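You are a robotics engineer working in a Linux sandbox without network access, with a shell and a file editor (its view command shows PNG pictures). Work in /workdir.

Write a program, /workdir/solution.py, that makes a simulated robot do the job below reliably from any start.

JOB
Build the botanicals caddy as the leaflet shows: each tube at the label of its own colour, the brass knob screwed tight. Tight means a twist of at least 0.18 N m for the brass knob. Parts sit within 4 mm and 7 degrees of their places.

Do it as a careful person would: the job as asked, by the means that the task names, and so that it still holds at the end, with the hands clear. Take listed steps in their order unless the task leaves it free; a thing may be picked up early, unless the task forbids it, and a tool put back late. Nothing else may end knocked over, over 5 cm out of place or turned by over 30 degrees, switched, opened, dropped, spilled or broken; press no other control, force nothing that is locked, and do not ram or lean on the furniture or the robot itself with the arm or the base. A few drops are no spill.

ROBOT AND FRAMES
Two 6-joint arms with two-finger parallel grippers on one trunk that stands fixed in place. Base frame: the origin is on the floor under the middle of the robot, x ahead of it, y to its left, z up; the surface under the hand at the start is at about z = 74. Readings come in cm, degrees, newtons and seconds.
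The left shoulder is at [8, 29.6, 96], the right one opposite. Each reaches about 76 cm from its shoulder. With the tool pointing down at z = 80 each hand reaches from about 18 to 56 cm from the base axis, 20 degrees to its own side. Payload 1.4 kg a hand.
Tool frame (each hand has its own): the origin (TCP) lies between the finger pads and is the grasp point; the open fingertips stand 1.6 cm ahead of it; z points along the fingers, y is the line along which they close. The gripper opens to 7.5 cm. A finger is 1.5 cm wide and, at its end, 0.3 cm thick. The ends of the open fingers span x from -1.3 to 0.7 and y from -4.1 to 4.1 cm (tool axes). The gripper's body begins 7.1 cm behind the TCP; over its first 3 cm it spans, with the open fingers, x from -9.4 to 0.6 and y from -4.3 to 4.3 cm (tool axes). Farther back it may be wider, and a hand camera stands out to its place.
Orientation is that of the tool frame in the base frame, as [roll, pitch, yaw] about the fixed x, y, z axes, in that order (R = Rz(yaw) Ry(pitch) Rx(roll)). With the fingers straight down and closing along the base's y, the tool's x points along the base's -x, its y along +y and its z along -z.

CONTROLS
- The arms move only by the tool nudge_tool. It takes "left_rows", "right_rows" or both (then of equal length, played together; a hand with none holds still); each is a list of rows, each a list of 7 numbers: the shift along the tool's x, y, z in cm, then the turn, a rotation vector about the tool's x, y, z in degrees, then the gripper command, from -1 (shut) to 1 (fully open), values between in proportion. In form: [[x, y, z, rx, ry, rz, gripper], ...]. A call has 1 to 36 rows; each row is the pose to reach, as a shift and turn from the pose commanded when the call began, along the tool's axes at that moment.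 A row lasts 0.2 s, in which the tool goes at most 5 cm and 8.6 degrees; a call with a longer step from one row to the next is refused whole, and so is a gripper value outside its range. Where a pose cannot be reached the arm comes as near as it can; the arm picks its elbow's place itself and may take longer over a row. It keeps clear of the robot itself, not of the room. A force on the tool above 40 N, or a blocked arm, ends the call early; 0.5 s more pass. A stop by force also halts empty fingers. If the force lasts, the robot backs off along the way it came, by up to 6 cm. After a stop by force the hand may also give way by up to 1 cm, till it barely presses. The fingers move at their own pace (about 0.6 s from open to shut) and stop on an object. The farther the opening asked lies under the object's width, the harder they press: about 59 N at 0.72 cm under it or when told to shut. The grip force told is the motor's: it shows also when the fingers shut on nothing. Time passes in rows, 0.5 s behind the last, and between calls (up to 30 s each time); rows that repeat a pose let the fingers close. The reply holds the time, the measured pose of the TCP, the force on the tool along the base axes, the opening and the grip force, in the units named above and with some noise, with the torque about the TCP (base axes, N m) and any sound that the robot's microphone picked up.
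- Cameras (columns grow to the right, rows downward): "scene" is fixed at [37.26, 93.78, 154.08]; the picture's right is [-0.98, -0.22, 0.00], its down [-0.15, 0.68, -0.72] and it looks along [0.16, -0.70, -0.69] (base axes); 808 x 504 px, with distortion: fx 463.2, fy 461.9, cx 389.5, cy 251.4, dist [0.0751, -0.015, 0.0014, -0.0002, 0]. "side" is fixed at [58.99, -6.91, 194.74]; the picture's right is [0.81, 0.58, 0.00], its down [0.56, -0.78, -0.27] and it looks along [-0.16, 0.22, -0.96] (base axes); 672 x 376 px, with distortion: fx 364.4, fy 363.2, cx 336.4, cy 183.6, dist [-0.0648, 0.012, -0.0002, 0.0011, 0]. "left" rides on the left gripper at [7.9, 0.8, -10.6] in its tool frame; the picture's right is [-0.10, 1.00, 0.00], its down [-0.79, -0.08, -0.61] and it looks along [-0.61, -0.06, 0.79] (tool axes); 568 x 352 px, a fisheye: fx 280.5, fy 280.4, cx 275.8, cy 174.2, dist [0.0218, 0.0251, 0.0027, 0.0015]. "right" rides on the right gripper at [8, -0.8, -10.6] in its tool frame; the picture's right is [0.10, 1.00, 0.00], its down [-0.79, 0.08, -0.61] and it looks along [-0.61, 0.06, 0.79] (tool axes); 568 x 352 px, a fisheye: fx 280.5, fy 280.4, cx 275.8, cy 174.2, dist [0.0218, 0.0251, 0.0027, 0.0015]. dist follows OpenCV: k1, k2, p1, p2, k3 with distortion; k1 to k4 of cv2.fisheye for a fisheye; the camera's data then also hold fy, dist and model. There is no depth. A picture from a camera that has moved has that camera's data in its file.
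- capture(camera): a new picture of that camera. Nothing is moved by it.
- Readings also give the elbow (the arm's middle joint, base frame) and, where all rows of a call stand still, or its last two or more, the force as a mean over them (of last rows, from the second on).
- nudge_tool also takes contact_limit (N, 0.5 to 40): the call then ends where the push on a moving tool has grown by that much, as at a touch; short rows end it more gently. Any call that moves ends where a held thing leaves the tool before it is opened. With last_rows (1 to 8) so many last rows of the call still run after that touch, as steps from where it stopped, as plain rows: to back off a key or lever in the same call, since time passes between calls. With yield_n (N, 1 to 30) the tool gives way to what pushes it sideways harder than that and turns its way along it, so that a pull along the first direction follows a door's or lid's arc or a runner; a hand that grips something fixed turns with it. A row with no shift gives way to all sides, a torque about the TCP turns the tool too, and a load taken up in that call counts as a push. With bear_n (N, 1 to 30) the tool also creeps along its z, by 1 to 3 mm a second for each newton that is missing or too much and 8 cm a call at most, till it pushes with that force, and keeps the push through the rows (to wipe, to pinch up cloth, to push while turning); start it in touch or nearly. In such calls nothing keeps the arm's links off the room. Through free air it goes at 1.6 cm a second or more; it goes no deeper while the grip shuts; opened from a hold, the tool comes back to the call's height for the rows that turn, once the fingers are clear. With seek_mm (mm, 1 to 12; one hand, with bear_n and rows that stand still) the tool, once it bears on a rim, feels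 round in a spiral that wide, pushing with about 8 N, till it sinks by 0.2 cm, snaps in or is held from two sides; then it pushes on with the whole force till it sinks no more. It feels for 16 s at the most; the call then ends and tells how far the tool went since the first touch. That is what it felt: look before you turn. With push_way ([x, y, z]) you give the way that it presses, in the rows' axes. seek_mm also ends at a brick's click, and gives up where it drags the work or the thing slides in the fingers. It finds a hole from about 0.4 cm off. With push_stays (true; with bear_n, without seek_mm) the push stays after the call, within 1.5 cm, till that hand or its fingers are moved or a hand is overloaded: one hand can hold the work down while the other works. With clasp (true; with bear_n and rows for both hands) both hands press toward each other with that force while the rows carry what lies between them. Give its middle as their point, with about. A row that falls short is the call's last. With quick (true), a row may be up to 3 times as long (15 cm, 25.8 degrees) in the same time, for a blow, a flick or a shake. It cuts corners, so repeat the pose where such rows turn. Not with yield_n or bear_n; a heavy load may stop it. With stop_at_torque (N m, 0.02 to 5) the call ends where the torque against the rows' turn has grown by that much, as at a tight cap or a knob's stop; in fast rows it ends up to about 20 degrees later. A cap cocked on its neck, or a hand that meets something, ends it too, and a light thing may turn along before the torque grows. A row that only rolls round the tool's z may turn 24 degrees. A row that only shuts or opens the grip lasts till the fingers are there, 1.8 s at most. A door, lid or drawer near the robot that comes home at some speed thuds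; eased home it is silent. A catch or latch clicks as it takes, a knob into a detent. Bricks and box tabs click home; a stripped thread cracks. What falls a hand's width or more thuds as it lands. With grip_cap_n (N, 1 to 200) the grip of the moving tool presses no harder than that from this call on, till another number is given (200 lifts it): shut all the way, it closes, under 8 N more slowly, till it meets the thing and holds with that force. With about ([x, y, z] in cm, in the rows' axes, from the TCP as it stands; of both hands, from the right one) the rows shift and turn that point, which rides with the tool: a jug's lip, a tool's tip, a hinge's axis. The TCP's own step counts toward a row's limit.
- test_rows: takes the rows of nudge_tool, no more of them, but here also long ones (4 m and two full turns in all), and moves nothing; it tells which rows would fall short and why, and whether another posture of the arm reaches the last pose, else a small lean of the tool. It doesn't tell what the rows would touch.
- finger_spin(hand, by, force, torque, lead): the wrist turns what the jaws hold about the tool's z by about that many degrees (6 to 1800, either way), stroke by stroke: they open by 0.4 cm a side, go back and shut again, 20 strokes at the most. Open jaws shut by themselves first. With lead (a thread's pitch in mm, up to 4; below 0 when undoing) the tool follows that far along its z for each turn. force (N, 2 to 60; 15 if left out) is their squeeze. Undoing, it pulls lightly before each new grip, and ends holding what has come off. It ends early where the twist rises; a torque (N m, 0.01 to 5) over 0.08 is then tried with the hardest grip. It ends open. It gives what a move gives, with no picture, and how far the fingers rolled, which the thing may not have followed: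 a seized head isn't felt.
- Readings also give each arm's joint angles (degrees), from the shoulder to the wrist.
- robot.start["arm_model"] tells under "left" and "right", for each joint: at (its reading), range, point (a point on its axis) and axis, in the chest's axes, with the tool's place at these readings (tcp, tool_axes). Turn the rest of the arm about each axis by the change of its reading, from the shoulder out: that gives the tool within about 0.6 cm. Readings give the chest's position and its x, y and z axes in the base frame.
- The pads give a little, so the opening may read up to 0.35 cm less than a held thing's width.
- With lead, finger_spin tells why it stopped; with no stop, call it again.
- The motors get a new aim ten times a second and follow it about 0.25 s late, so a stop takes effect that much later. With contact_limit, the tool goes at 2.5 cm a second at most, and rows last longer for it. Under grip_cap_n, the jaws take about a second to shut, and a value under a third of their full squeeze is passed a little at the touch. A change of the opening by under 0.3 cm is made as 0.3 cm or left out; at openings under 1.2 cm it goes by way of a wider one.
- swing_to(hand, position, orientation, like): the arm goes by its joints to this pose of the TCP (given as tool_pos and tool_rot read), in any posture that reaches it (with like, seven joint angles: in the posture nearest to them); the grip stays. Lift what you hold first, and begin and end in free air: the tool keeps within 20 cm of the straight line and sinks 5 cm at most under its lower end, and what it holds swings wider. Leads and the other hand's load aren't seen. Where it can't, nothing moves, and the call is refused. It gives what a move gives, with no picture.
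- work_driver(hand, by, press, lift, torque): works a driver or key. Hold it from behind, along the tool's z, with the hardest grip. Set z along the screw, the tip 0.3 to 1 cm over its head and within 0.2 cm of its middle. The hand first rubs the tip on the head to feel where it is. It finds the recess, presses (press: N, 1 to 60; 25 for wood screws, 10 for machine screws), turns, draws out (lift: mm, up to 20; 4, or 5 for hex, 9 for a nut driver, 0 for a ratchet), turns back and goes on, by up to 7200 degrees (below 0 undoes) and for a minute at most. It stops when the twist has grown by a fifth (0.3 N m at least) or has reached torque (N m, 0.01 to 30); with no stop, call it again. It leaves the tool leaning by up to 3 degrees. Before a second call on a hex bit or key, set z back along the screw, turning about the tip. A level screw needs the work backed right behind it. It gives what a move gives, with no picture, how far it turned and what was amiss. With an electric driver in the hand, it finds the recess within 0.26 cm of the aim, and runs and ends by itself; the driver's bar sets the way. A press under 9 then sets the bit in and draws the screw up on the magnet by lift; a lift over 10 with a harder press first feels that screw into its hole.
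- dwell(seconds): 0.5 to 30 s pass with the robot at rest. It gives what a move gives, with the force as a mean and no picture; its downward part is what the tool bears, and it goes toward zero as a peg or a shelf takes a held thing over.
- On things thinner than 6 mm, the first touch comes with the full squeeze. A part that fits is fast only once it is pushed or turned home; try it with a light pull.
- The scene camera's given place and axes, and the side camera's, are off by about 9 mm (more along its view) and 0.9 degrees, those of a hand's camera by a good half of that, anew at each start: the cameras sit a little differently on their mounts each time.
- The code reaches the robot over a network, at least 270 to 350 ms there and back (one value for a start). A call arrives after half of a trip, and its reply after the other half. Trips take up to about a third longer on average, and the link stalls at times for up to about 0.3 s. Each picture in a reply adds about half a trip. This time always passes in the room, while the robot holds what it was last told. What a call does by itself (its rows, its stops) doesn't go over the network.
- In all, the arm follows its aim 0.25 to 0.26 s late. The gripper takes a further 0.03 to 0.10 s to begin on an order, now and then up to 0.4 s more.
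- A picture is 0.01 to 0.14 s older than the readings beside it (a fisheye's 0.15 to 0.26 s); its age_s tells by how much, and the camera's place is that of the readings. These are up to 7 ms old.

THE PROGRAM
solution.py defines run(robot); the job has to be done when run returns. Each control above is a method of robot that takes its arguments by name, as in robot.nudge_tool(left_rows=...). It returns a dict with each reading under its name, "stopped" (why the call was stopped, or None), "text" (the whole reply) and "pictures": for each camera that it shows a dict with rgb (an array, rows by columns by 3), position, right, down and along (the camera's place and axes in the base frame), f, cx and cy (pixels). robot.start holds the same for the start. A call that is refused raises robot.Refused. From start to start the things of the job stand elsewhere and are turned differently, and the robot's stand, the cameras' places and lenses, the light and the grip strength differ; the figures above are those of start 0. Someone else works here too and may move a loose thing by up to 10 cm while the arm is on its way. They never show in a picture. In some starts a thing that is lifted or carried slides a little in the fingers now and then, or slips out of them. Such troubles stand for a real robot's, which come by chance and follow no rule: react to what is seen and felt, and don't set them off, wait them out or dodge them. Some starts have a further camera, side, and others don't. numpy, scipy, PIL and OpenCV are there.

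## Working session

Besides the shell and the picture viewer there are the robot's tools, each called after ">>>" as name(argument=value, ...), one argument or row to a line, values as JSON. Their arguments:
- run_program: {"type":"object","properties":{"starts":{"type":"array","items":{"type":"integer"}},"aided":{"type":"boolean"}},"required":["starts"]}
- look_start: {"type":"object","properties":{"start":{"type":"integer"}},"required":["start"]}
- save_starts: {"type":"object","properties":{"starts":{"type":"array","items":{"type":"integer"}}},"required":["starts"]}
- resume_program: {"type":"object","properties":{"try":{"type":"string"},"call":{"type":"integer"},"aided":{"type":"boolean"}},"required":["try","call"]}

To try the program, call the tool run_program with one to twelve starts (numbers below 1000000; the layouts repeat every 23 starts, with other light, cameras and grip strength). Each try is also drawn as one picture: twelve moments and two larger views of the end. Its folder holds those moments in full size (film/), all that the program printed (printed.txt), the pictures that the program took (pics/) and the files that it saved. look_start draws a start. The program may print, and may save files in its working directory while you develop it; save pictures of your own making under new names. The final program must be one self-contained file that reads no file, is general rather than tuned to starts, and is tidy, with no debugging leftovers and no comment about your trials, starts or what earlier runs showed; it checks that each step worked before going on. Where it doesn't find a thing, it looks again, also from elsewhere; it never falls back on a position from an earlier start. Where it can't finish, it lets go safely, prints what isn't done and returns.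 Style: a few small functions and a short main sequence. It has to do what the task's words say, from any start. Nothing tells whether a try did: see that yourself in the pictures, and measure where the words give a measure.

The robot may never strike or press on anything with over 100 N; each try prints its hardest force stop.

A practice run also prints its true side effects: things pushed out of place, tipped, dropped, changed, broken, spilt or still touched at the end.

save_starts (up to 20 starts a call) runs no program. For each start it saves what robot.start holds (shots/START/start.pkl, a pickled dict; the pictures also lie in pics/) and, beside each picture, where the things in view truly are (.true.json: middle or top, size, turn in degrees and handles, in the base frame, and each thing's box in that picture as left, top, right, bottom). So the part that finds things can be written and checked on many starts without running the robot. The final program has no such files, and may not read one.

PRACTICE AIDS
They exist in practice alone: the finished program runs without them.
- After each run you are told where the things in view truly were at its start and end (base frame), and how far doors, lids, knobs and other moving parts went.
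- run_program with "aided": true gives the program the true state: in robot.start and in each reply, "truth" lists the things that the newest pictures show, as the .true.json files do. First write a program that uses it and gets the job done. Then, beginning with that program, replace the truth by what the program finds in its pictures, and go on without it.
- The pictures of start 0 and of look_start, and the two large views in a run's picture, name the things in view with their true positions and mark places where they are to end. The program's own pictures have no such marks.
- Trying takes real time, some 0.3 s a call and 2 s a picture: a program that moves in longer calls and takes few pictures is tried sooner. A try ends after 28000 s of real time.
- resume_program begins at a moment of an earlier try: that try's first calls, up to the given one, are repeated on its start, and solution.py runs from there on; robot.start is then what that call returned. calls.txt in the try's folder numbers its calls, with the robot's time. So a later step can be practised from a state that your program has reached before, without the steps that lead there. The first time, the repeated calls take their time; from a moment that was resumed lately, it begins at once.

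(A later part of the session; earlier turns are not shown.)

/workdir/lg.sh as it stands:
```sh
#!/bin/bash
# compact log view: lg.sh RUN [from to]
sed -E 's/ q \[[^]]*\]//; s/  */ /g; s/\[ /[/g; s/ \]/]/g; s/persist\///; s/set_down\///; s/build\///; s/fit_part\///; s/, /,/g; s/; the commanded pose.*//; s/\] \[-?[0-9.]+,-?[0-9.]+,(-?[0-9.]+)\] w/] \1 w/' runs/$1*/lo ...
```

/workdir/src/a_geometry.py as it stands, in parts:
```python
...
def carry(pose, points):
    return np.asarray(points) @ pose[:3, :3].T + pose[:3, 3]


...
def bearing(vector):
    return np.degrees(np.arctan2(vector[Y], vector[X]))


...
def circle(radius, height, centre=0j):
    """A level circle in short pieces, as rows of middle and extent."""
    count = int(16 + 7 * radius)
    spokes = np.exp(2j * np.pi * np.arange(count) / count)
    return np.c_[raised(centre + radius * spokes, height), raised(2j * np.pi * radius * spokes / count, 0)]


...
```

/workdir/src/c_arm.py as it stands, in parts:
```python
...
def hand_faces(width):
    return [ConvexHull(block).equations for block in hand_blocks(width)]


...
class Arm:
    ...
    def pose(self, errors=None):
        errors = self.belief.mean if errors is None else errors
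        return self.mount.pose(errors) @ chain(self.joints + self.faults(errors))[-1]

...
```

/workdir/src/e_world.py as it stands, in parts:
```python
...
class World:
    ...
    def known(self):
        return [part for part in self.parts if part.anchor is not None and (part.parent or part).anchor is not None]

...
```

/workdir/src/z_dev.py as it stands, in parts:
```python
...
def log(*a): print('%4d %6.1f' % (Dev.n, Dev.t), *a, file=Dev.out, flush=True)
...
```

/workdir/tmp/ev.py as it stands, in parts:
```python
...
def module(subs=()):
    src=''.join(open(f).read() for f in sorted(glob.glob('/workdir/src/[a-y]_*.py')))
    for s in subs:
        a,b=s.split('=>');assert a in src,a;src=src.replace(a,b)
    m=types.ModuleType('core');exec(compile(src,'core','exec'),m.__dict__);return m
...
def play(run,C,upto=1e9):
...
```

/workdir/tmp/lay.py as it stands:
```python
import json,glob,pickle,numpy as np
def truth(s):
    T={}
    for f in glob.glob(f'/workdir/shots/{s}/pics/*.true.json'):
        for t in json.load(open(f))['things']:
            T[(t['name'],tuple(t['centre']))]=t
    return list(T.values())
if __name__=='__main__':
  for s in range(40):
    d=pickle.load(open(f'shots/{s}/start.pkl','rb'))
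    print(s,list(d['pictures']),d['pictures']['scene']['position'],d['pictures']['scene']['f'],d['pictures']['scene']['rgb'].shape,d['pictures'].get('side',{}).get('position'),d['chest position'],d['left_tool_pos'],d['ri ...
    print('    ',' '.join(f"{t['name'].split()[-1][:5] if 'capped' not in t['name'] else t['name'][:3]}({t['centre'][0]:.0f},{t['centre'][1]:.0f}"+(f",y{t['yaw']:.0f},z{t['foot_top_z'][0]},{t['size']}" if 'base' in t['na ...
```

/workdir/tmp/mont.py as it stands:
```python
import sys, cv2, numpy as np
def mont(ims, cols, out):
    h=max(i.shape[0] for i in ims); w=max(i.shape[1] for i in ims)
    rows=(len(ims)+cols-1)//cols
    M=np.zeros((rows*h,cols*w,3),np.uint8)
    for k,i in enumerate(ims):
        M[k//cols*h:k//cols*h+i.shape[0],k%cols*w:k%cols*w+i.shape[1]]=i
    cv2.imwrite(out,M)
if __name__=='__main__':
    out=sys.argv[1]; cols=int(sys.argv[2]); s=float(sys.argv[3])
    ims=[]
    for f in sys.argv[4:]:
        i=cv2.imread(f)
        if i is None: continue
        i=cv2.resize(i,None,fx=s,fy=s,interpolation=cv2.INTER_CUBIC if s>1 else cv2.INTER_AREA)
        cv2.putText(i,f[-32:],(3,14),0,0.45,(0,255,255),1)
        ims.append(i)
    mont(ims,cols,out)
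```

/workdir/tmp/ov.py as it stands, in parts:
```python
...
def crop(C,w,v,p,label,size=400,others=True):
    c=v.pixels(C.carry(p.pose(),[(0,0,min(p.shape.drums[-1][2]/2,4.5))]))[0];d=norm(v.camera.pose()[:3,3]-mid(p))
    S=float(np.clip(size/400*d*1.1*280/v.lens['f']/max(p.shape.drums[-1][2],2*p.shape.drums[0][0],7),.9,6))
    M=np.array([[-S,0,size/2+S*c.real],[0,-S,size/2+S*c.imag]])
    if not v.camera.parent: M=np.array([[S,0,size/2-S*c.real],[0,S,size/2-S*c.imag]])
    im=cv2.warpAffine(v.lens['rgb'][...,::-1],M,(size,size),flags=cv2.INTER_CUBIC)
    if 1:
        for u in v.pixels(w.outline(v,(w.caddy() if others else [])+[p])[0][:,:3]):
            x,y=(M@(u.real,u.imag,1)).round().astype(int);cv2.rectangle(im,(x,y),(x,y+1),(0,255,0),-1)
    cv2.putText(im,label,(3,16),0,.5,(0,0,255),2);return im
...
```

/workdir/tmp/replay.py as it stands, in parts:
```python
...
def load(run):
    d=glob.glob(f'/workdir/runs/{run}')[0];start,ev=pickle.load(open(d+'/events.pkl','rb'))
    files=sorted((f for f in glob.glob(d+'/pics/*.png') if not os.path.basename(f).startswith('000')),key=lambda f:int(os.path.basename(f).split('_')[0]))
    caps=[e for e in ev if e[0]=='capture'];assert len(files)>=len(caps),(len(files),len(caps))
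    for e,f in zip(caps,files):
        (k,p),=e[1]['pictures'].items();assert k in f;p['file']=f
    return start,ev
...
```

```bash
cd /workdir && ./lg.sh 012_start102 347 372 | grep  'pink\| r \|TROU\|base' | cut -c1-140; ./lg.sh 012_start114 50 125 | grep -v 'tube\|trim' | cut -c1-140; sed -i 's/(w.caddy() if others else \[\])+\[p\]/[q for q in w.known() if q is p or others and w.base in (q,q.parent)]/' tmp/ov.py; cd tmp; OMP_NUM_THREADS=1 python3 ov.py 012s102:292:pink 012s102:300:pink
```

```text
 347 678.5 r enter/lower/move 13 [68.3 -4.5 86.2] miss [0.1 -0.3 0.15] F [3.2,1.0,1.1] -0.04 w 2.44
 348 679.8 r enter/trim 2 [68.3 -4.5 86.2] miss [-0.02 -0.03 -0.09] F [-0.1,-0.5,1.4] -0.04 w 2.44
 349 680.9 r enter/trim 2 [68.3 -4.5 86.] miss [-0.04 0. -0.22] F [1.0,-0.3,0.7] -0.03 w 2.44
 350 682.1 r enter/trim 2 [68.3 -4.5 86.] miss [-0.06 -0.06 -0.16] F [-2.4,-1.6,1.4] -0.07 w 2.44
 351 683.3 r enter/trim 2 [68.4 -4.5 86.1] miss [0.05 0.02 0.1] F [0.7,0.0,0.3] -0.04 w 2.44
 352 686.3 r enter/lower/move 11 [68.3 -4.4 85.1] miss [0.04 -0.01 0.74] F [-5.6,-2.1,2.8] -0.02 w 2.44
 354 686.3 track base ok 58 41 59 41 40 58 at [63. -2.84 81.12] tilt 0.0 | err [-0. 0.56 0.02] tt 0 yawerr 0.8
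 354 686.3 track pink tube ok 41 49 43 52 44 0 at [68.78 -3.91 80.89] tilt 0.6 | err [0.08 0.03 -0.03] tt 1
 355 690.2 r enter/lower/move 7 [68.4 -4.4 86.5] miss [0.08 -0.02 -0.9] F [-1.8,-0.6,-2.2] 0.05 w 2.44
 356 691.6 r enter/lower/move 3 [68.4 -4.4 86.7] miss [0.08 0.04 0.03] F [5.4,1.2,-1.6] 0.04 w 2.44
 358 691.6 track base ok 59 41 59 41 42 59 at [62.97 -2.8 81.12] tilt 0.0 | err [-0.03 0.6 0.02] tt 0 yawerr 0.9
 358 691.6 track pink tube ok 48 60 49 54 50 48 at [68.76 -4.02 82.18] tilt 0.1 | err [0.09 0.09 -0.04] tt 1
 359 694.8 r enter/lower/move 4 [68.3 -4.4 86.1] miss [-0.06 0.03 -0.03] F [0.1,-0.8,1.9] -0.02 w 2.44
 360 695.9 r enter/trim 2 [68.2 -4.4 85.9] miss [-0.06 -0. -0.28] F [-7.2,-2.8,1.7] 0.02 w 2.44
 361 697.1 r enter/trim 2 [68.2 -4.4 85.6] miss [-0.06 -0.06 -0.31] F [-3.9,-2.0,0.0] 0.04 w 2.44
 362 698.4 r enter/trim 2 [68.2 -4.4 85.7] miss [-0.06 -0.03 -0.09] F [-1.0,-0.9,0.6] 0.04 w 2.44
 363 699.6 r enter/trim 2 [68.4 -4.4 85.8] miss [0.06 0.07 0.1] F [2.5,0.0,0.8] -0.04 w 2.44
 364 702.4 r enter/lower/move 10 [68.4 -4.4 85.2] miss [0.15 -0.08 0.79] F [-2.2,-1.5,3.4] -0.01 w 2.44
 366 702.4 track base ok 59 45 59 45 45 58 at [62.99 -2.77 81.12] tilt 0.0 | err [-0.01 0.63 0.02] tt 0 yawerr 0.8
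 366 702.4 track pink tube ok 38 40 40 44 48 0 at [68.86 -3.92 80.87] tilt 0.5 | err [0.06 0.05 -0.04] tt 1
 367 706.1 r enter/lower/move 7 [68.4 -4.4 87.7] miss [0.08 -0.04 0.29] F [2.0,-0.3,-1.1] -0.02 w 2.44
 368 707.7 r enter/lower/move 4 [68.3 -4.4 86.6] miss [-0.07 0. -0.1] F [0.4,-0.8,1.2] -0.03 w 2.44
 370 707.7 track base ok 58 39 58 40 40 58 at [63. -2.76 81.12] tilt 0.0 | err [0. 0.64 0.02] tt 0 yawerr 0.8
 370 707.7 track pink tube ok 45 63 46 61 62 44 at [68.58 -3.92 82.16] tilt 0.5 | err [0.08 0.04 -0.05] tt 1
 371 711.0 r enter/lower/move 5 [68.6 -4.3 86.] miss [0.02 -0.01 -0.08] F [-7.6,-3.2,0.9] 0.02 w 2.44
 372 714.0 r enter/lower/move 11 [68.6 -4.3 85.4] miss [-0.01 0.04 1.03] F [-2.9,-1.0,4.9] -0.01 w 2.44
 50 122.0 track base ok 83 83 85 84 84 85 at [55.07 -4.86 81.02] tilt 0.1 | err [1.37 0.44 -0.08] tt 0 yawerr 0.5
 50 122.0 track sleeve ok 88 82 90 82 82 87 at [55.12 -4.9 89.18] tilt 0.3 | err [-0.04 -0.04 0.05] tt 1
 51 128.5 l lower/move 21 [54.9 -4.6 79.1] miss [-0.03 0.06 -0.02] F [-1.1,1.0,1.7] -0.02 w 2.13
 52 129.5 l let_go/grip 1 [55. -4.7 79.2] F [-0.1,0.5,1.4] 0.01 w 3.43
 53 131.7 l let_go/move 7 [55.1 -4.7 82.1] miss [0.05 0.05 -0.16] F [0.2,-0.7,-1.4] 0.0 w 3.43
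 55 131.7 track base ok 81 81 81 81 82 80 at [55.04 -4.88 81.02] tilt 0.1 | err [1.34 0.42 -0.08] tt 0 yawerr 0.5
 55 131.7 track sleeve ok 81 82 82 81 82 81 at [55.05 -4.83 77.99] tilt 0.4 | err [0.01 -0.05 -0.03] tt 0
 55 131.7 PLAN left guide plate cost 4.6 tilt 50
 56 139.6 l pick_up/travel 26 [51.1 17.2 82.] miss [0.09 -0.14 0.06] F [-1.5,0.5,3.0] -0.01 w 4.75
 57 139.6 track guide plate ok 85 86 at [53.34 17.87 75.16] tilt 0.0 | err [-0. 0.25 0.04] tt 0 yawerr 0.1
 58 142.5 l pick_up/move 7 [52.8 17.8 77.8] miss [-0.1 0.07 -0.08] F [-4.2,0.9,2.2] 0.04 w 4.75
 59 142.5 track guide plate ok 75 77 at [53.32 17.88 75.16] tilt 0.0 | err [-0.02 0.26 0.03] tt 0 yawerr 0.2
 60 145.2 l pick_up/move 6 [53.2 17.6 76.6] miss [0.4 -0.14 0.25] F [-1.9,-0.6,2.2] 0.01 w 4.75
 62 148.2 l pick_up/take/grip 1 [52.7 17.8 76.2] F [-1.6,1.0,1.9] -0.01 w 2.35
 63 151.1 TROUBLE the guide plate is not in the fingers
 63 151.1 l pick_up/move 9 [52.8 17.8 79.4] miss [0.08 0.02 0.23] F [0.4,-1.1,-3.1] 0.0 w 0.0
 63 151.1 !! stopped in row 9 (left hand): the held thing left the tool
 64 152.6 l recover/grip 1 [52.8 17.8 79.4] F [-0.3,-0.5,-0.5] 0.0 w 7.51
 65 158.4 l recover/survey/go_lookout/travel 25 [27.7 32. 97.5] miss [0.01 0.01 0.01] F [2.2,-1.8,0.2] 0.0 w 7.51
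 66 163.7 r recover/survey/go_lookout/travel 22 [27.6 -31.9 97.7] miss [-0. 0.11 0.13] F [1.5,1.5,-0.2] 0.01 w 7.51
 70 163.7 track base ok 77 80 83 84 79 78 83 84 84 82 80 77 at [54.98 -4.87 81.03] tilt 0.1 | err [1.28 0.43 -0.07] tt 0 yawerr 0.5
 70 163.7 track guide plate LOST 0 0 0 0 0 0 0 0 0 0 0 0 at [53.39 17.89 58.35] tilt 0.2 | err [0.51 0.06 -16.78] tt 0 yawerr -3.8
 70 163.7 track sleeve ok 0 47 77 79 37 0 59 63 81 77 47 0 at [28.4 24.94 76.12] tilt 0.0 | err [-0.06 0.13 0.08] tt 0
 70 163.7 track knob ok 67 0 36 71 67 0 36 71 74 39 0 67 at [38.42 28.84 75.78] tilt 0.1 | err [-0.13 0.32 0.04] tt 0
 70 163.7 find guide plate at [52.95 17.97 75.14] tilt 0.0 | err [0.11 0.13 -0.02] tt 0 yawerr -0.4
 71 177.3 r go_watch/travel 22 [48.1 -22.2 92.7] miss [0.04 -0.09 0.16] F [-0.6,-0.2,-0.7] -0.05 w 7.51
 71 177.3 PLAN left guide plate cost 5.0 tilt 40
 72 183.2 l pick_up/travel 23 [51. 18.4 82.4] miss [0.09 0.11 0.16] F [0.8,0.6,1.4] -0.06 w 4.7
 73 183.2 track guide plate ok 84 86 at [52.93 18. 75.16] tilt 0.0 | err [0.1 0.16 0.01] tt 0 yawerr -0.2
 74 186.2 l pick_up/move 7 [52.3 17.9 77.7] miss [-0.16 -0. -0.17] F [-2.2,1.0,1.2] 0.0 w 4.7
 75 186.2 track guide plate ok 81 82 at [52.94 18.02 75.16] tilt 0.0 | err [0.11 0.19 -0.] tt 0 yawerr -0.1
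 76 188.9 l pick_up/move 6 [52.5 17.8 76.4] miss [0.07 -0.1 0.01] F [-2.3,-0.1,1.3] 0.02 w 4.7
 78 191.5 l pick_up/take/grip 1 [52.5 18. 76.4] F [-2.2,1.1,1.8] -0.02 w 2.48
 79 194.2 l pick_up/move 9 [52.1 18.2 78.6] miss [-0.44 0.2 -0.8] F [-0.2,-0.2,-2.4] 0.03 w 2.46
 80 199.6 l travel 23 [54.6 -3.9 91.8] miss [-0.3 0.35 -0.53] F [-5.0,4.2,-2.7] 0.06 w 2.46
 82 199.6 track base ok 81 77 81 77 77 81 at [54.93 -4.87 81.06] tilt 0.1 | err [1.23 0.43 -0.04] tt 0 yawerr 0.5
 82 199.6 track guide plate ok 78 81 78 81 83 76 at [54.86 -4.17 90.49] tilt 1.0 | err [-0.07 -0.01 0.03] tt 1 yawerr -0.5
 83 202.8 l enter/lower/move 4 [54.4 -4.6 91.1] miss [-0.22 0.02 -0.58] F [1.4,-0.7,0.6] -0.01 w 2.46
 85 202.8 track base ok 69 76 70 76 76 68 at [54.93 -4.86 81.06] tilt 0.1 | err [1.23 0.44 -0.04] tt 0 yawerr 0.5
 85 202.8 track guide plate ok 77 80 78 80 81 76 at [54.69 -4.86 89.75] tilt 1.0 | err [-0.03 -0.01 0.09] tt 1 yawerr -0.1
 86 205.9 l enter/lower/move 3 [54.4 -4.6 90.7] miss [-0.13 0.14 -0.29] F [4.6,-3.5,-0.6] -0.01 w 2.46
 90 212.4 l enter/lower/move 10 [54.5 -4.6 89.5] miss [-0.05 0.06 0.17] F [3.9,-2.8,-0.9] 0.06 w 2.46
 92 212.4 track base ok 63 76 64 77 77 64 at [54.92 -4.88 81.06] tilt 0.0 | err [1.22 0.42 -0.04] tt 0 yawerr 0.5
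 92 212.4 track guide plate ok 77 81 76 80 81 76 at [54.84 -4.84 88.2] tilt 0.2 | err [0.03 0.04 0.05] tt 0 yawerr 0.1
 93 217.6 l lower/move 14 [54.6 -4.6 82.6] miss [-0.01 0.01 -0.06] F [0.6,-0.6,1.0] 0.04 w 2.46
 94 218.6 l let_go/grip 1 [54.8 -4.8 82.8] F [1.2,-0.6,1.2] -0.02 w 3.48
 95 220.9 l let_go/move 7 [55.4 -5.2 87.2] miss [0.62 -0.42 1.39] F [-0.6,-0.3,-1.3] 0.01 w 3.48
 97 220.9 track base ok 78 72 78 73 74 77 at [54.91 -4.9 81.06] tilt 0.0 | err [1.21 0.4 -0.04] tt 0 yawerr 0.5
 97 220.9 track guide plate ok 82 77 82 77 77 81 at [54.91 -4.9 81.38] tilt 0.2 | err [-0. -0. 0.02] tt 0 yawerr -0.2
 97 220.9 PLAN left sleeve cost 7.5 tilt 40
 98 230.4 l pick_up/travel 33 [27.4 23.2 83.6] miss [0.19 -0.2 0.01] F [-0.1,-0.5,1.1] -0.03 w 4.56
 99 230.4 track sleeve ok 83 83 at [28.37 24.95 76.14] tilt 0.0 | err [-0.04 0.15 0.08] tt 0
 100 232.2 l pick_up/move 7 [27.4 23.1 83.4] miss [-0.6 -1.33 4.38] F [-0.6,-0.8,1.7] 0.02 w 4.56
 100 232.2 !! None ["left hand out of reach,approached as far as the arm can: row 2 (row 2: the arm would meet the robot's body; short by 0.
 101 232.2 track sleeve ok 83 84 at [28.37 24.94 76.13] tilt 0.0 | err [-0.04 0.14 0.07] tt 0
 102 233.8 l pick_up/move 18 [27.4 23.1 83.4] miss [-0.61 -1.36 5.86] F [-0.1,-0.8,0.6] 0.01 w 4.56
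 102 233.8 !! None ["left hand out of reach,approached as far as the arm can: row 1 (row 1: the arm would meet the robot's body; short by 0.
 103 234.8 !! None ["left hand out of reach,approached as far as the arm can: row 1 (row 1: the arm would meet the robot's body; short by 0.
 104 235.9 !! None ["left hand out of reach,approached as far as the arm can: row 1 (row 1: the arm would meet the robot's body; short by 0.
 105 236.9 !! None ["left hand out of reach,approached as far as the arm can: row 1 (row 1: the arm would meet the robot's body; short by 0.
 106 237.9 !! None ["left hand out of reach,approached as far as the arm can: row 1 (row 1: the arm would meet the robot's body; short by 0.
 107 239.2 TROUBLE the sleeve is not in the fingers
 107 239.2 l pick_up/take/grip 1 [27.4 23.1 83.4] F [-0.4,0.1,0.8] 0.02 w 0.0
 108 240.6 l recover/grip 1 [27.3 23.2 83.2] F [-0.2,0.7,1.1] 0.01 w 7.45
 109 246.8 l recover/survey/go_lookout/travel 27 [27.8 32.1 97.] miss [0.1 0.08 -0.43] F [-2.4,0.1,-0.9] 0.03 w 7.45
 110 252.1 r recover/survey/go_lookout/travel 22 [27.5 -32. 97.5] miss [-0.18 -0.01 -0.04] F [1.9,0.6,1.0] 0.0 w 7.51
 114 252.1 track base ok 73 76 74 71 73 76 75 71 71 74 77 73 at [54.9 -4.87 81.06] tilt 0.0 | err [1.2 0.43 -0.04] tt 0 yawerr 0.5
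 114 252.1 track sleeve LOST 0 0 0 0 0 0 0 0 0 0 0 0 at [28.96 24.45 56.14] tilt 1.7 | err [0.57 -0.37 -19.93] tt 0
 114 252.1 track knob ok 69 0 40 73 69 0 40 72 74 41 0 69 at [38.42 28.76 75.81] tilt 0.1 | err [-0.07 0.23 0.04] tt 0
 114 252.1 find sleeve at [28.22 24.84 76.11] tilt 0.0 | err [-0.15 0.01 0.04] tt 0
 115 264.3 r go_watch/travel 22 [48.1 -22.3 92.6] miss [0.09 -0.17 0.05] F [-3.9,0.1,-1.2] -0.04 w 7.51
 115 264.3 PLAN left sleeve cost 7.5 tilt 40
 116 270.9 l pick_up/travel 27 [27.3 23.3 83.4] miss [0.27 -0.05 -0.01] F [-0.8,0.0,0.9] -0.01 w 4.56
 117 270.9 track sleeve ok 81 84 at [28.24 24.86 76.13] tilt 0.0 | err [-0.13 0.03 0.06] tt 0
 118 272.8 l pick_up/move 7 [27.2 23.3 83.3] miss [-0.76 -1.01 4.34] F [-0.5,0.4,1.2] 0.05 w 4.56
 118 272.8 !! None ["left hand out of reach,approached as far as the arm can: row 2 (row 2: the arm would meet the robot's body; short by 1.
 119 272.8 track sleeve ok 81 82 at [28.23 24.87 76.13] tilt 0.0 | err [-0.14 0.04 0.06] tt 0
 120 274.6 l pick_up/move 17 [27.1 23.3 83.3] miss [-0.76 -1.05 5.81] F [-0.1,-0.7,1.3] 0.02 w 4.56
 120 274.6 !! None ["left hand out of reach,approached as far as the arm can: row 2 (row 2: the arm would meet the robot's body; short by 0.
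 121 275.6 !! None ["left hand out of reach,approached as far as the arm can: row 1 (row 1: the arm would meet the robot's body; short by 0.
 122 276.7 !! None ["left hand out of reach,approached as far as the arm can: row 1 (row 1: the arm would meet the robot's body; short by 0.
 123 277.7 !! None ["left hand out of reach,approached as far as the arm can: row 1 (row 1: the arm would meet the robot's body; short by 0.
 124 278.7 !! None ["left hand out of reach,approached as far as the arm can: row 1 (row 1: the arm would meet the robot's body; short by 0.
 125 280.0 TROUBLE the sleeve is not in the fingers
 125 280.0 l pick_up/take/grip 1 [27.1 23.3 83.2] F [-0.3,0.2,1.3] 0.01 w 0.0
```

View /workdir/tmp/a.png

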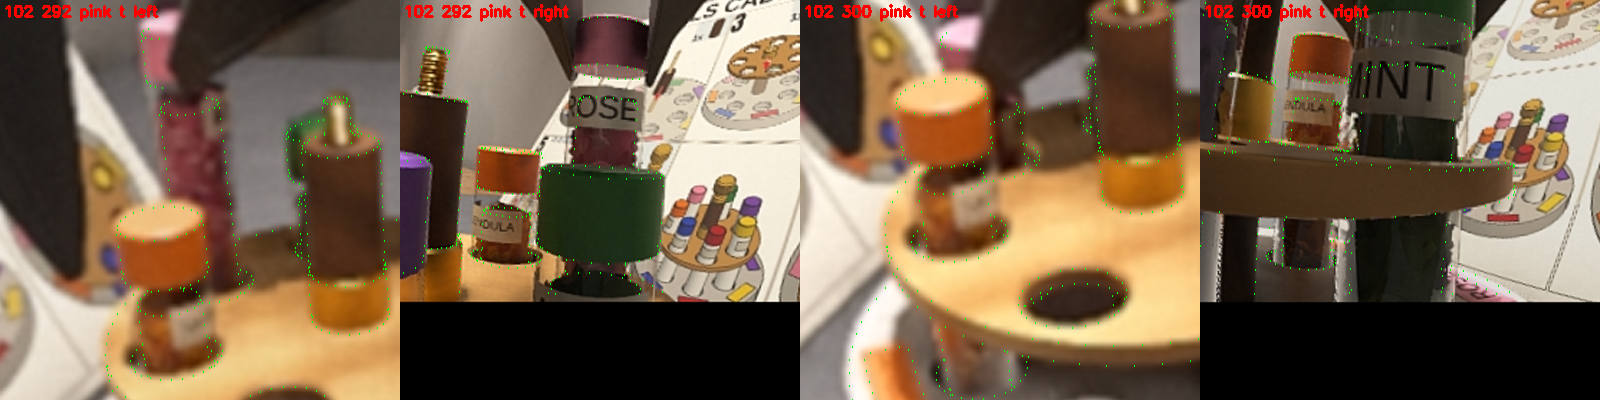

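```bash
cd /workdir/tmp && cat t4.py; cat t3.py; python3 - <<'E'
import pickle,numpy as np
s,ops=pickle.load(open('../runs/012_start102/ops.pkl','rb'))
print([(o[3],[t.get('yaw') for t in o[2] if 'guide' in t['name']][0],[t.get('tilt') for t in o[2] if 'pink-' in t['name']][0]) for o in ops if o[0]=='capture' and 280<o[3]<430])
print(s['arm_model']['left'])
E
cd ..; ./lg.sh 012_start102 372 420 | grep  'pink\| r \|TROU' | grep -v trim| cut -c1-140
```

```text
from off import *
from multiprocessing import Pool
def tele(self,goal): self.joints=self.inverse(goal)
Arm.travel=tele
def one(n):
    r=Still(n);w=World(r);T=truth(n)+truth((n+23) if n+23<40 else n);t0=time.time()
    for p in w.parts: p.put(true_pose(p,T))
    w.sleeves[1].name='upper sleeve';w.sleeves[1].put(true_pose(w.sleeves[1],T))
    L,R=w.arms.values();s=['%2d'%n]
    def inst(w,arm,p):
        go_watch(w,w.other(arm))
        c,g=plan(w,arm,p,w.obstacles(arm,p))
        s.append(' %s:NONE'%p.name[:2] if g is None else ' %s:%.0f/%.0f'%(p.name[:2],c,np.degrees(np.arccos(-g[2,2]))))
        p.put(p.seat,parent=w.base)
    def tight(w,a):
        t,h=widest_swing(w,a);s.append(' sw %d/%d'%(t,np.ptp(h)))
    core.install=inst;core.tighten=tight;core.get_bearings=lambda w:None;core.persist=lambda w,p,f,*a:f(w,*a)
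    try: build(w,[p.name for p in w.parts]+['tightening'])
    except Trouble as e: s.append(' '+str(e))
    return ''.join(s)+' %.0fs'%(time.time()-t0)
with Pool(2) as P:
    for s in P.imap(one,[int(a) for a in sys.argv[1:]] or range(23)): print(s,flush=True)
from off import *
from multiprocessing import Pool
def one(a):
    n,cams=a
    r=Still(n);w=World(r);T=truth(n);V=w.capture(*cams);t0=time.time();s=''
    for v in V[-2:]: w.fit(v,Fingers(w.belief,np.eye(4),parent=v.camera.parent))
    for p in w.parts:
        w.find(V,p)
        if p.anchor is None: s+=' NO:'+p.name[:3];continue
        tp=true_pose(p,T,p.pose()[:3,3]);e=norm(tp[:2,3]-p.pose()[:2,3])
        if p is w.base and abs(to_step(inv(tp)@p.pose())[5])>5: s+=' YAW'
        if e>3: s+=' BAD:%s %s'%(p.name,p.pose()[:2,3].round())
    return '%d%s;'%(n,s) if s else ''
with Pool(2) as P:
    for s in P.imap(one,[(n,('scene','left','right')) for n in range(40)]): print(s,end=' ',flush=True)
[(284, -128.0, 3), (287, -128.0, 1), (292, -128.0, 0), (300, -127.0, 0), (306, -128.0, 51), (310, -128.0, 2), (313, -128.0, 1), (321, -127.0, 1), (326, -128.0, 1), (332, -129.0, 53), (336, -129.0, 2), (339, -129.0, 1), (346, -127.0, 1), (354, -127.0, 1), (358, -127.0, 1), (366, -127.0, 1), (370, -127.0, 1), (374, -126.0, 1), (378, -120.0, 9), (382, -111.0, 9), (386, -111.0, 7), (394, -110.0, 8), (398, -110.0, 6), (406, -110.0, 3), (410, -110.0, 1), (418, -110.0, 3), (425, -110.0, 58)]
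{'at': [44.16, 16.9, 0.0, 89.1, 73.58, 90.38, 43.86], 'range': [[-148.0, 173.0], [-88.0, 118.0], [0.0, 0.0], [2.0, 175.0], [-88.0, 88.0], [2.0, 178.0], [-118.0, 118.0]], 'point': [[6.0, 30.0, -4.09], [7.43, 28.6, 0.0], [7.43, 28.6, 0.0], [12.94, 23.26, 25.26], [31.02, 5.7, 24.28], [33.89, 2.91, 16.91], [31.09, 5.66, 13.35]], 'axis': [[0.0, 0.0, -1.0], [0.6967, 0.7174, 0.0], [0.0, 0.0, 0.0], [0.6967, 0.7174, 0.0], [0.6967, 0.7174, 0.0], [0.7173, -0.6967, 0.0074], [-0.0099, 0.0005, 1.0]], 'slides': [False, False, False, False, False, False, False], 'tcp': [26.82, 5.68, 0.21], 'tool_axes': [[-0.9999, 0.0053, -0.0099], [0.0053, 1.0, -0.0004], [0.0099, -0.0005, -1.0]]}
 372 714.0 r enter/lower/move 11 [68.6 -4.3 85.4] miss [-0.01 0.04 1.03] F [-2.9,-1.0,4.9] -0.01 w 2.44
 374 714.0 track pink tube ok 41 0 0 60 60 39 at [68.55 -4.37 81.25] tilt 8.9 | err [-0.37 -0.51 0.13] tt 1
 375 717.6 r enter/lower/move 6 [68.3 -4.2 86.2] miss [-0.3 -0.16 -0.99] F [4.2,2.2,-2.2] -0.02 w 2.44
 376 719.0 r enter/lower/move 3 [68.2 -4.3 86.2] miss [-0.19 0.1 -0.26] F [4.0,0.6,-2.6] 0.03 w 2.44
 378 719.0 track pink tube ok 0 45 40 43 36 0 at [68.65 -3.74 81.83] tilt 1.4 | err [-0.16 -0.43 -0.09] tt 9
 379 722.6 r enter/lower/move 6 [68.3 -3.2 85.9] miss [0.02 -0.01 -0.25] F [-3.2,-1.4,-0.1] -0.07 w 2.44
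 380 725.4 r enter/lower/move 10 [68.2 -3.2 85.5] miss [-0.01 0.04 1.14] F [-4.6,-2.2,3.5] -0.01 w 2.44
 382 725.4 track pink tube ok 38 0 45 0 0 45 at [68.59 -2.69 81.15] tilt 1.0 | err [-0.28 -0.42 -0.16] tt 9
 383 729.1 r enter/lower/move 6 [68.3 -3.5 87.5] miss [0.05 -0.23 0.14] F [0.4,-0.3,-2.7] 0.01 w 2.44
 384 730.9 r enter/lower/move 5 [68.4 -3.1 86.5] miss [-0.14 -0.48 -0.21] F [-7.3,-3.0,0.9] -0.03 w 2.44
 386 730.9 track pink tube ok 35 0 37 0 0 37 at [68.63 -2.59 82.17] tilt 1.2 | err [-0.24 -0.31 -0.05] tt 7
 387 734.1 r enter/lower/move 4 [68.5 -3.1 86.2] miss [-0.17 -0.23 0.13] F [-9.9,-4.4,0.6] -0.03 w 2.44
 392 741.9 r enter/lower/move 10 [68.6 -3.1 85.5] miss [-0.05 -0.18 1.18] F [-1.6,-3.4,3.5] 0.07 w 2.44
 394 741.9 track pink tube ok 36 0 44 0 0 44 at [68.87 -2.47 81.25] tilt 1.5 | err [-0.12 -0.19 -0.07] tt 8
 395 745.4 r enter/lower/move 6 [68.7 -3.3 86.9] miss [-0.12 -0.11 -0.45] F [-0.2,-1.5,-2.9] 0.07 w 2.44
 396 747.0 r enter/lower/move 4 [68.7 -3. 86.2] miss [0.1 -0.78 -0.45] F [-11.7,-4.7,0.5] -0.08 w 2.44
 398 747.0 track pink tube ok 37 0 41 0 0 41 at [68.82 -2.52 81.84] tilt 1.5 | err [-0.07 -0.44 0.02] tt 6
 399 750.7 r enter/lower/move 6 [68.8 -2.8 86.1] miss [0.07 -0.77 0.02] F [-14.7,-8.2,3.4] -0.01 w 2.44
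 404 758.7 r enter/lower/move 12 [68.8 -2.5 85.5] miss [0.06 -0.32 1.12] F [-2.3,-7.7,4.8] 0.12 w 2.44
 406 758.7 track pink tube ok 45 0 49 0 0 49 at [68.99 -1.81 81.2] tilt 1.6 | err [-0.02 0.16 -0.12] tt 3
 407 762.3 r enter/lower/move 6 [68.9 -2.4 86.1] miss [0.09 -0.18 -1.26] F [4.8,-1.6,-2.7] 0.03 w 2.44
 408 763.7 r enter/lower/move 3 [68.6 -2.3 86.7] miss [0.18 -0.25 0.17] F [-0.2,-0.5,-1.3] -0.07 w 2.44
 410 763.7 track pink tube ok 53 0 51 0 0 51 at [68.92 -1.74 82.42] tilt 0.6 | err [0.01 0.22 0.1] tt 1
 411 767.0 r enter/lower/move 5 [68.5 -2.3 86.7] miss [0.15 0.2 0.73] F [1.8,-0.9,-1.5] -0.03 w 2.44
 416 775.7 r enter/lower/move 14 [68.5 -2.4 85.5] miss [0.2 0.1 1.18] F [-12.9,-5.7,4.4] 0.0 w 2.44
 418 775.7 track pink tube ok 39 0 48 0 0 48 at [68.88 -1.74 81.24] tilt 2.0 | err [-0.04 0.22 -0.08] tt 3
 419 779.2 r enter/lower/move 6 [68.6 -2.5 87.3] miss [0.12 0.37 -0.02] F [-0.1,-1.4,-3.3] 0.02 w 2.44
 419 779.2 TROUBLE the pink tube doesn't go in
```

```bash
cd /workdir/tmp && cat > g1.py <<'E'
from ev import *
C=module()
for w,V,p,r in play('012_start102',C,366):
    if r['n'] in (300,326,354,366) and 'pink' in p.name:
        arm=w.arms['right'];P=arm.pose();print(r['n'],P[:3,3],'tilt %.1f head %.1f'%(np.degrees(np.arccos(-P[2,2])),C.bearing(P[:3,2])),arm.joints,'cam',w.cameras['right'].pose()[:3,3])
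        for q in w.known():
            if q is p: continue
            pts=C.carry(q.pose(),np.vstack([C.circle(R,z)[:,:3] for R,b,t in q.shape.drums for z in np.linspace(b,t,8)]))
            pts=C.carry(inv(P),pts);G=np.array([(f[:,:3]@pts.T+f[:,3:]).max(0) for f in C.hand_faces(2.6)])
            if G.min()<1.5: i,j=np.unravel_index(G.argmin(),G.shape);print('   ',q.name,'block',i,'%.2f'%G.min(),pts[j])
E
OMP_NUM_THREADS=1 python3 g1.py; sed -i 's/self.inverse/self.angles/' t4.py;  OMP_NUM_THREADS=1 python3 t4.py; cat off.py
```

```text
300 [68.55 -4.75 84.5 ] tilt 65.6 head 49.0 [ 16.8   64.06  45.7    8.17 -26.7  -16.36] cam [ 60.64 -15.29  81.18]
    purple tube block 4 1.05 [ 1.85  3.37 -6.29]
    green tube block 3 0.09 [ 0.69 -1.35 -3.72]
    orange tube block 0 1.33 [-1.3   2.81  2.51]
    sleeve block 2 0.98 [-0.97  3.95 -3.43]
326 [68.35 -4.59 84.52] tilt 65.9 head 48.6 [ 17.03  63.4   47.3    6.51 -25.78 -15.73] cam [ 60.35 -15.03  81.12]
    purple tube block 4 1.01 [ 1.81  3.39 -6.19]
    green tube block 3 0.06 [ 0.66 -1.42 -3.66]
    sleeve block 2 1.07 [-0.98  4.01 -3.33]
354 [68.35 -4.35 85.28] tilt 66.6 head 49.5 [ 16.77  63.03  46.8    7.05 -26.76 -15.96] cam [ 60.56 -14.89  81.74]
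    purple tube block 6 1.40 [ 3.49  3.34 -8.4 ]
    green tube block 3 0.63 [ 1.23 -0.86 -3.2 ]
    orange tube block 0 1.39 [-1.09  2.81  2.97]
    sleeve block 2 1.14 [-0.29  3.98 -3.07]
366 [68.44 -4.37 85.25] tilt 66.6 head 49.0 [ 16.94  63.11  46.71   6.93 -26.31 -15.83] cam [ 60.59 -14.87  81.72]
    purple tube block 6 1.40 [ 3.46  3.66 -8.4 ]
    green tube block 3 0.59 [ 1.19 -0.78 -3.18]
    sleeve block 2 1.20 [-0.31  4.07 -3.12]
 0 up:1/50 gu:4/40 sl:0/35 pi:6/55 bl:0/40 gr:3/55 pu:0/40 ye:0/35 or:2/55 re:0/35 kn:0/35 sw 20/110 8s
 1 up:1/50 gu:4/25 sl:1/20 gr:1/40 pi:4/35 ye:0/35 bl:0/30 or:0/35 re:0/35 pu:0/40 kn:0/35 sw 20/110 7s
 2 up:1/50 gu:4/40 sl:0/35 gr:1/40 pi:2/35 bl:0/30 ye:0/30 re:0/35 pu:1/40 or:0/35 kn:1/50 sw 45/110 8s
 3 up:1/50 gu:4/40 sl:0/45 bl:10/60 re:7/50 pu:0/40 pi:0/35 ye:2/45 gr:0/35 or:0/45 kn:0/45 sw 60/110 10s
 4 up:1/50 gu:4/25 sl:1/30 gr:0/40 pi:1/35 ye:0/35 bl:0/35 or:0/35 re:0/35 pu:1/35 kn:0/35 sw 30/110 6s
 5 up:3/45 gu:3/25 sl:0/25 gr:2/40 pi:6/35 ye:0/35 bl:0/30 or:0/35 re:0/35 pu:0/40 kn:0/40 sw 20/110 7s
 6 up:2/45 gu:4/40 sl:0/30 pi:3/40 gr:3/40 bl:0/35 ye:0/35 or:0/40 re:0/35 pu:0/40 kn:0/35 sw 20/110 8s
 7 up:1/50 gu:4/25 sl:0/35 gr:5/45 ye:0/35 bl:0/35 pi:5/50 or:0/40 re:0/35 pu:1/45 kn:0/35 sw 30/110 8s
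 8 up:1/50 gu:4/40 sl:0/30 or:1/40 pu:0/35 re:0/35 pi:1/40 bl:1/40 ye:0/35 gr:0/35 kn:0/35 sw 20/110 7s
 9 up:1/50 gu:4/40 sl:0/35 re:7/55 or:0/45 pu:0/45 ye:5/50 gr:0/35 bl:6/50 pi:0/35 kn:0/35 sw 40/110 9s
10 up:1/55 gu:7/50 sl:9/55 or:9/60 re:0/45 pu:0/40 pi:13/65 ye:0/35 bl:6/50 gr:3/45 kn:3/55 sw 65/80 13s
11 up:54/60 gu:3/25 sl:0/35 or:6/50 re:2/60 pu:4/70 pi:1/35 gr:0/35 ye:0/35 bl:0/35 kn:0/35 sw 20/110 9s
12 up:1/50 gu:4/25 sl:3/15 gr:1/40 pi:1/35 ye:0/35 bl:0/35 or:0/35 re:0/35 pu:0/35 kn:0/35 sw 20/110 6s
13 up:1/50 gu:4/25 sl:0/35 gr:4/45 ye:0/35 or:0/40 bl:0/35 re:0/35 pu:1/45 pi:3/50 kn:0/35 sw 30/110 8s
14 up:1/55 gu:5/50 sl:5/50 pi:9/50 or:6/50 re:0/35 pu:0/35 bl:2/45 ye:0/35 gr:0/40 kn:8/55 sw 60/90 8s
15 up:1/50 gu:3/25 sl:4/15 gr:1/40 pi:1/35 ye:0/35 bl:0/35 re:0/35 pu:0/35 or:0/35 kn:0/35 sw 20/110 6s
16 up:4/55 gu:4/25 sl:0/35 pu:3/45 ye:0/35 bl:0/35 pi:0/35 gr:0/35 re:0/45 or:0/45 kn:4/55 sw 25/110 7s
17 up:2/55 gu:9/50 sl:6/55 or:7/60 pi:11/60 re:0/40 pu:0/40 bl:2/50 ye:0/35 gr:0/45 kn:4/55 sw 65/80 10s
18 up:1/50 gu:4/50 sl:5/40 bl:6/45 pu:0/35 pi:0/35 ye:1/40 gr:0/35 re:5/45 or:0/40 kn:0/45 sw 55/110 9s
19 up:1/50 gu:4/25 sl:0/35 gr:5/45 re:0/35 pu:1/45 pi:8/50 or:0/40 bl:0/30 ye:0/35 kn:0/35 sw 30/110 8s
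20 up:1/50 gu:4/50 sl:1/25 gr:6/45 re:0/35 or:0/40 bl:0/30 ye:1/35 pu:1/45 pi:7/50 kn:0/35 sw 25/110 11s
21 sl:6/45 gu:4/25 up:1/20 ye:1/40 pu:1/35 bl:0/35 pi:0/30 gr:0/35 re:0/35 or:0/40 kn:0/45 sw 20/110 6s
22 up:1/50 gu:4/50 sl:8/40 gr:1/40 bl:0/30 ye:0/30 pu:1/40 pi:2/35 re:0/35 or:0/35 kn:3/40 sw 55/110 8s
"""offline helpers"""
import glob,sys,pickle,json,time,types
sys.path.insert(0,'/workdir/tmp')
import numpy as np,cv2
cv2.setNumThreads(1)
from lay import truth
from mont import mont
np.set_printoptions(suppress=True,precision=2,linewidth=190)
src=''.join(open(f).read() for f in sorted(glob.glob('/workdir/src/[a-y]_*.py')))
open('/workdir/tmp/core.py','w').write(src)
import core
from core import *
class Still:
    def __init__(s,n): s.start=pickle.load(open(f'/workdir/shots/{n}/start.pkl','rb'))
    def capture(s,camera): return s.start
def true_pose(part,T,near=None):
    key={'base':'caddy base','guide plate':'guide plate','knob':'brass knob'}.get(part.name) or ('walnut sleeve' if 'sleeve' in part.name else part.colour+'-capped')
    c=sorted([t for t in T if key in t['name']],key=lambda t:t['centre'][0])
    if not c: return None
    t=c[-1] if 'upper' in part.name else c[0]
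    if near is not None: t=min(c,key=lambda t:norm(np.subtract(t['centre'],near)))
    return shift(*t['centre'][:2],t['foot_top_z'][0])@turn(Z,t['yaw']-90)
def overlay(w,v,parts,s=2,crop=None):
    im=cv2.resize(v.lens['rgb'][...,::-1],None,fx=s,fy=s,interpolation=cv2.INTER_CUBIC);A=[]
    for p in parts:
        if p.anchor is None: continue
        o=w.outline(v,p);px=v.project(carry(inv(v.camera.pose())@p.pose(),o[:,:3]));A+=list(px)
        for u in px: cv2.circle(im,(int((u.real+.5)*s),int((u.imag+.5)*s)),1 if s>=2 else 0,(0,255,0),-1)
    if crop:
        c=np.mean(A) if A else 100+100j
        im=cv2.getRectSubPix(im,(crop,crop),(float(c.real*s),float(c.imag*s)))
    return im
```

```bash
cd /workdir/tmp && cat > st.py <<'E'
import glob,sys,re
for r in sorted(glob.glob('../runs/'+sys.argv[1])):
    out=[];prev=''
    for l in open(r+'/log.txt'):
        if 'PLAN' in l: w=l.split();out.append([w[4][:3],w[-1],0,''])
        elif 'enter/' in l and 'lower' in l and out: out[-1][2]+=1
        elif 'TROUBLE' in l and out: out[-1][3]+='!'
    print(r[8:],' '.join('%s/%s:%d%s'%tuple(o) for o in out),l.split()[1:])
E
python3 st.py '012*'; cd ..; ./lg.sh 012_start106 | grep -B4 -A1 TROUBLE | cut -c1-150;  ./lg.sh 012_start95 | grep -B2 -A9 TROUBLE | grep -v 'tube' | cut -c1-150; ./lg.sh 012_start109 | tail -n 42 | grep -v 'trim\|grip'
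```

```text
012_start101 sle/50:3 gui/40:3 sle/35:3 red/55:5 pur/45:300!!!!!!!!! ['1747.6', 'END', 'cpu', '157']
012_start102 sle/55:3 gui/50:3 sle/55:3 ora/60:5 red/45:5 gre/50:5 pur/40:9 yel/40:5 pin/65:40!!!!!!!!! ['889.4', 'END', 'cpu', '87']
012_start103 sle/60:3 gui/15:3 sle/35:3 ora/50:5 red/60:5 pin/35:5 pur/70:5 gre/35:5 yel/35:5 blu/35:5 kno/35:3 ['990.6', 'END', 'cpu', '63']
012_start106 sle/50:3 gui/50:3 sle/45:3 ora/55:5 red/40:5 pin/60:9 pur/35:5 blu/45:5 yel/35:5 gre/45:5! kno/55:15 ['1205.0', 'END', 'cpu', '81']
012_start108 sle/55:3 gui/40:0! gui/40:3 sle/35:3 pur/45:5 blu/35:5 pin/35:5 yel/35:5 gre/35:5 ora/45:5 red/45:5 kno/55:3 ['1069.2', 'END', 'cpu', '70']
012_start109 sle/55:3 gui/50:3 sle/55:3 ora/55:5 pin/60:5 red/40:5 pur/35:5 blu/45:17 yel/35:5 gre/45:5 kno/55:3 ['1178.4', 'END', 'cpu', '71']
012_start114 sle/50:3 gui/50:0! gui/40:3 sle/40:0! sle/40:0! sle/40:0! sle/40:0! sle/40:0! sle/40:0! sle/40:0! sle/40:0!! ['526.8', 'END', 'cpu', '65']
012_start95 sle/50:3 gui/50:7 sle/45:0! sle/45:7 blu/60:5 red/55:5 pur/40:5 pin/40:5 yel/45:9 gre/35:5 ora/45:5 kno/45:3 ['1140.8', 'END', 'cpu', '74']
 11 29.3 l get_bearings/take_bearing/go_watch/travel 23 [56.9 3.2 98.6] miss [0.28 0.1 0.2] F [-6.6,1.9,-2.4] 0.05 w 7.5
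 12 29.3 track base ok 80 81 at [59.24 -6.72 81.1] tilt 0.0 | err [-0.06 -0.52 -0.] tt 0 yawerr -0.6
 13 34.4 l get_bearings/take_bearing/go_watch/travel 18 [53.8 -2.8 93.6] miss [-0.31 0.09 0.28] F [0.0,0.6,1.4] -0.07 w 7.5
 14 34.4 track base LOST 0 0 at [59.24 -6.72 81.1] tilt 0.0 | err [0.44 -6.02 -0.] tt 0 yawerr -0.6
 14 34.4 TROUBLE the base is not where it should be
 15 41.1 l get_bearings/recover/survey/go_lookout/travel 26 [27.7 32.1 97.8] miss [-0.04 0.08 0.24] F [1.7,-0.5,1.2] 0.02 w 7.5
--
 352 707.3 r let_go/grip 1 [61.1 -5.7 85.4] F [-2.1,-0.8,-0.4] 0.0 w 3.6
 353 709.5 r let_go/move 7 [60.6 -6. 87.2] miss [-0.45 -0.26 -1.08] F [-0.7,-0.3,-1.9] -0.02 w 3.6
 355 709.5 track base ok 47 55 48 54 57 46 at [58.62 -0.72 81.05] tilt 0.1 | err [-0.18 -0.02 -0.05] tt 0 yawerr 0.8
 355 709.5 track green tube LOST 0 0 0 0 0 0 at [61.66 -5.7 80.1] tilt 0.5 | err [-0.06 0.02 0.05] tt 0
 355 709.5 TROUBLE the green tube is not where it should be
 356 716.8 l recover/survey/go_lookout/travel 22 [27.1 32.1 97.] miss [-0.34 0.05 -0.38] F [2.7,-0.6,0.4] -0.05 w 7.5
 97 213.0 l pick_up/move 8 [43.2 48.3 78.9] miss [0.26 -0.05 0.01] F [-1.3,-1.8,1.0] -0.04 w 4.55
 98 213.0 track sleeve LOST 0 0 at [43.42 48.54 76.09] tilt 0.1 | err [7.32 -1.1 -0.03] tt 0
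 98 213.0 TROUBLE the sleeve is not where it should be
 99 219.4 l recover/survey/go_lookout/travel 25 [27.8 32.2 97.6] miss [-0.05 -0.03 0.08] F [0.9,0.8,-1.3] -0.02 w 4.55
 100 224.7 r recover/survey/go_lookout/travel 22 [27.9 -31.8 97.7] miss [0.24 0.2 0.12] F [1.8,0.9,0.0] 0.07 w 7.5
 104 224.7 track base ok 70 79 67 68 72 79 67 68 68 67 79 71 at [58.63 0.58 81.11] tilt 0.0 | err [0.93 0.18 0.01] tt 0 yawerr -0.1
 539 1098.1 l tighten/stroke 15 [61.4 -5.7 89.] miss [-0.06 -0.32 -0.48] F [-10.5,2.9,-1.2] 0.05 w 3.08
 541 1104.6 l tighten/stroke/move 22 [61.1 -6. 89.4] miss [-0.09 -0.13 0.] F [-5.1,6.7,-0.6] -0.03 w 4.98
 543 1107.5 l tighten/stroke 4 [61. -6.2 89.5] miss [0.2 -0.03 0.26] F [5.0,-4.7,0.1] 0.02 w 3.08
 544 1111.4 l tighten/stroke 15 [61.5 -5.8 89.7] miss [0.02 -0.33 0.26] F [-7.9,1.2,-1.6] 0.13 w 3.08
 546 1112.6 track base ok 50 51 at [61.54 -5.94 81.11] tilt 0.0 | err [-0.46 0.16 0.01] tt 0 yawerr -0.2
 547 1118.8 l tighten/stroke/move 23 [61.3 -5.7 89.4] miss [0.12 0.08 -0.02] F [-3.6,3.4,-0.3] -0.09 w 4.98
 550 1123.1 l tighten/stroke 4 [60.8 -6.2 89.] miss [0.07 -0.04 -0.17] F [7.2,-5.5,-0.8] 0.08 w 3.08
 551 1125.2 l tighten/stroke 15 [60.9 -5.9 88.8] miss [-0.74 -0.69 -0.14] F [-0.3,1.7,-1.0] -0.29 w 3.08
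 551 1125.2 !! stopped in row 6 (left hand): the torque grew by the amount asked
 553 1129.5 l tighten/stroke/move 11 [61.4 -5.8 89.8] miss [0.21 0.09 0.25] F [-5.7,5.5,-0.2] -0.07 w 4.98
 557 1135.6 l tighten/stroke 4 [60.7 -6. 89.1] miss [-0.12 0.11 -0.25] F [1.7,-2.7,0.0] 0.32 w 3.08
 558 1140.7 l tighten/stroke 15 [61.3 -5.3 89.1] miss [-0.22 0.1 -0.38] F [-8.8,1.9,-0.6] 0.28 w 3.1
 560 1147.2 l tighten/stroke/move 22 [61.3 -5.9 89.6] miss [0.11 -0.06 0.21] F [-6.7,7.2,-1.1] -0.05 w 4.98
 566 1155.1 l tighten/stroke 4 [61. -6. 89.1] miss [0.2 0.13 -0.19] F [3.9,-5.1,-0.3] 0.37 w 3.12
 568 1158.4 l tighten/stroke/move 6 [61.4 -6. 89.8] miss [0.17 -0.13 0.25] F [-5.8,5.5,-0.6] 0.01 w 5.02
 571 1162.6 l tighten/stroke 4 [61.3 -6. 89.4] miss [0.48 0.13 0.17] F [4.6,-4.4,-2.0] 0.62 w 3.12
 573 1165.9 l tighten/move 6 [61.4 -6.9 92.2] miss [0.02 -0.24 -0.52] F [-3.0,2.0,-1.8] 0.03 w 5.0
 574 1165.9 track base ok 59 62 at [61.23 -6.01 81.11] tilt 0.0 | err [-0.77 0.09 0.01] tt 0 yawerr -0.5
 576 1174.7 l withdraw/go_lookout/travel 30 [27.7 31.1 98.3] miss [-0.12 -0.99 0.85] F [2.7,0.1,0.6] 0.05 w 6.0
 578 1178.4 r withdraw/go_lookout/travel 9 [27.4 -32. 97.1] miss [-0.24 0.1 -0.31] F [-2.3,1.9,-2.2] -0.07 w 7.48
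 578 1178.4 END cpu 71
```

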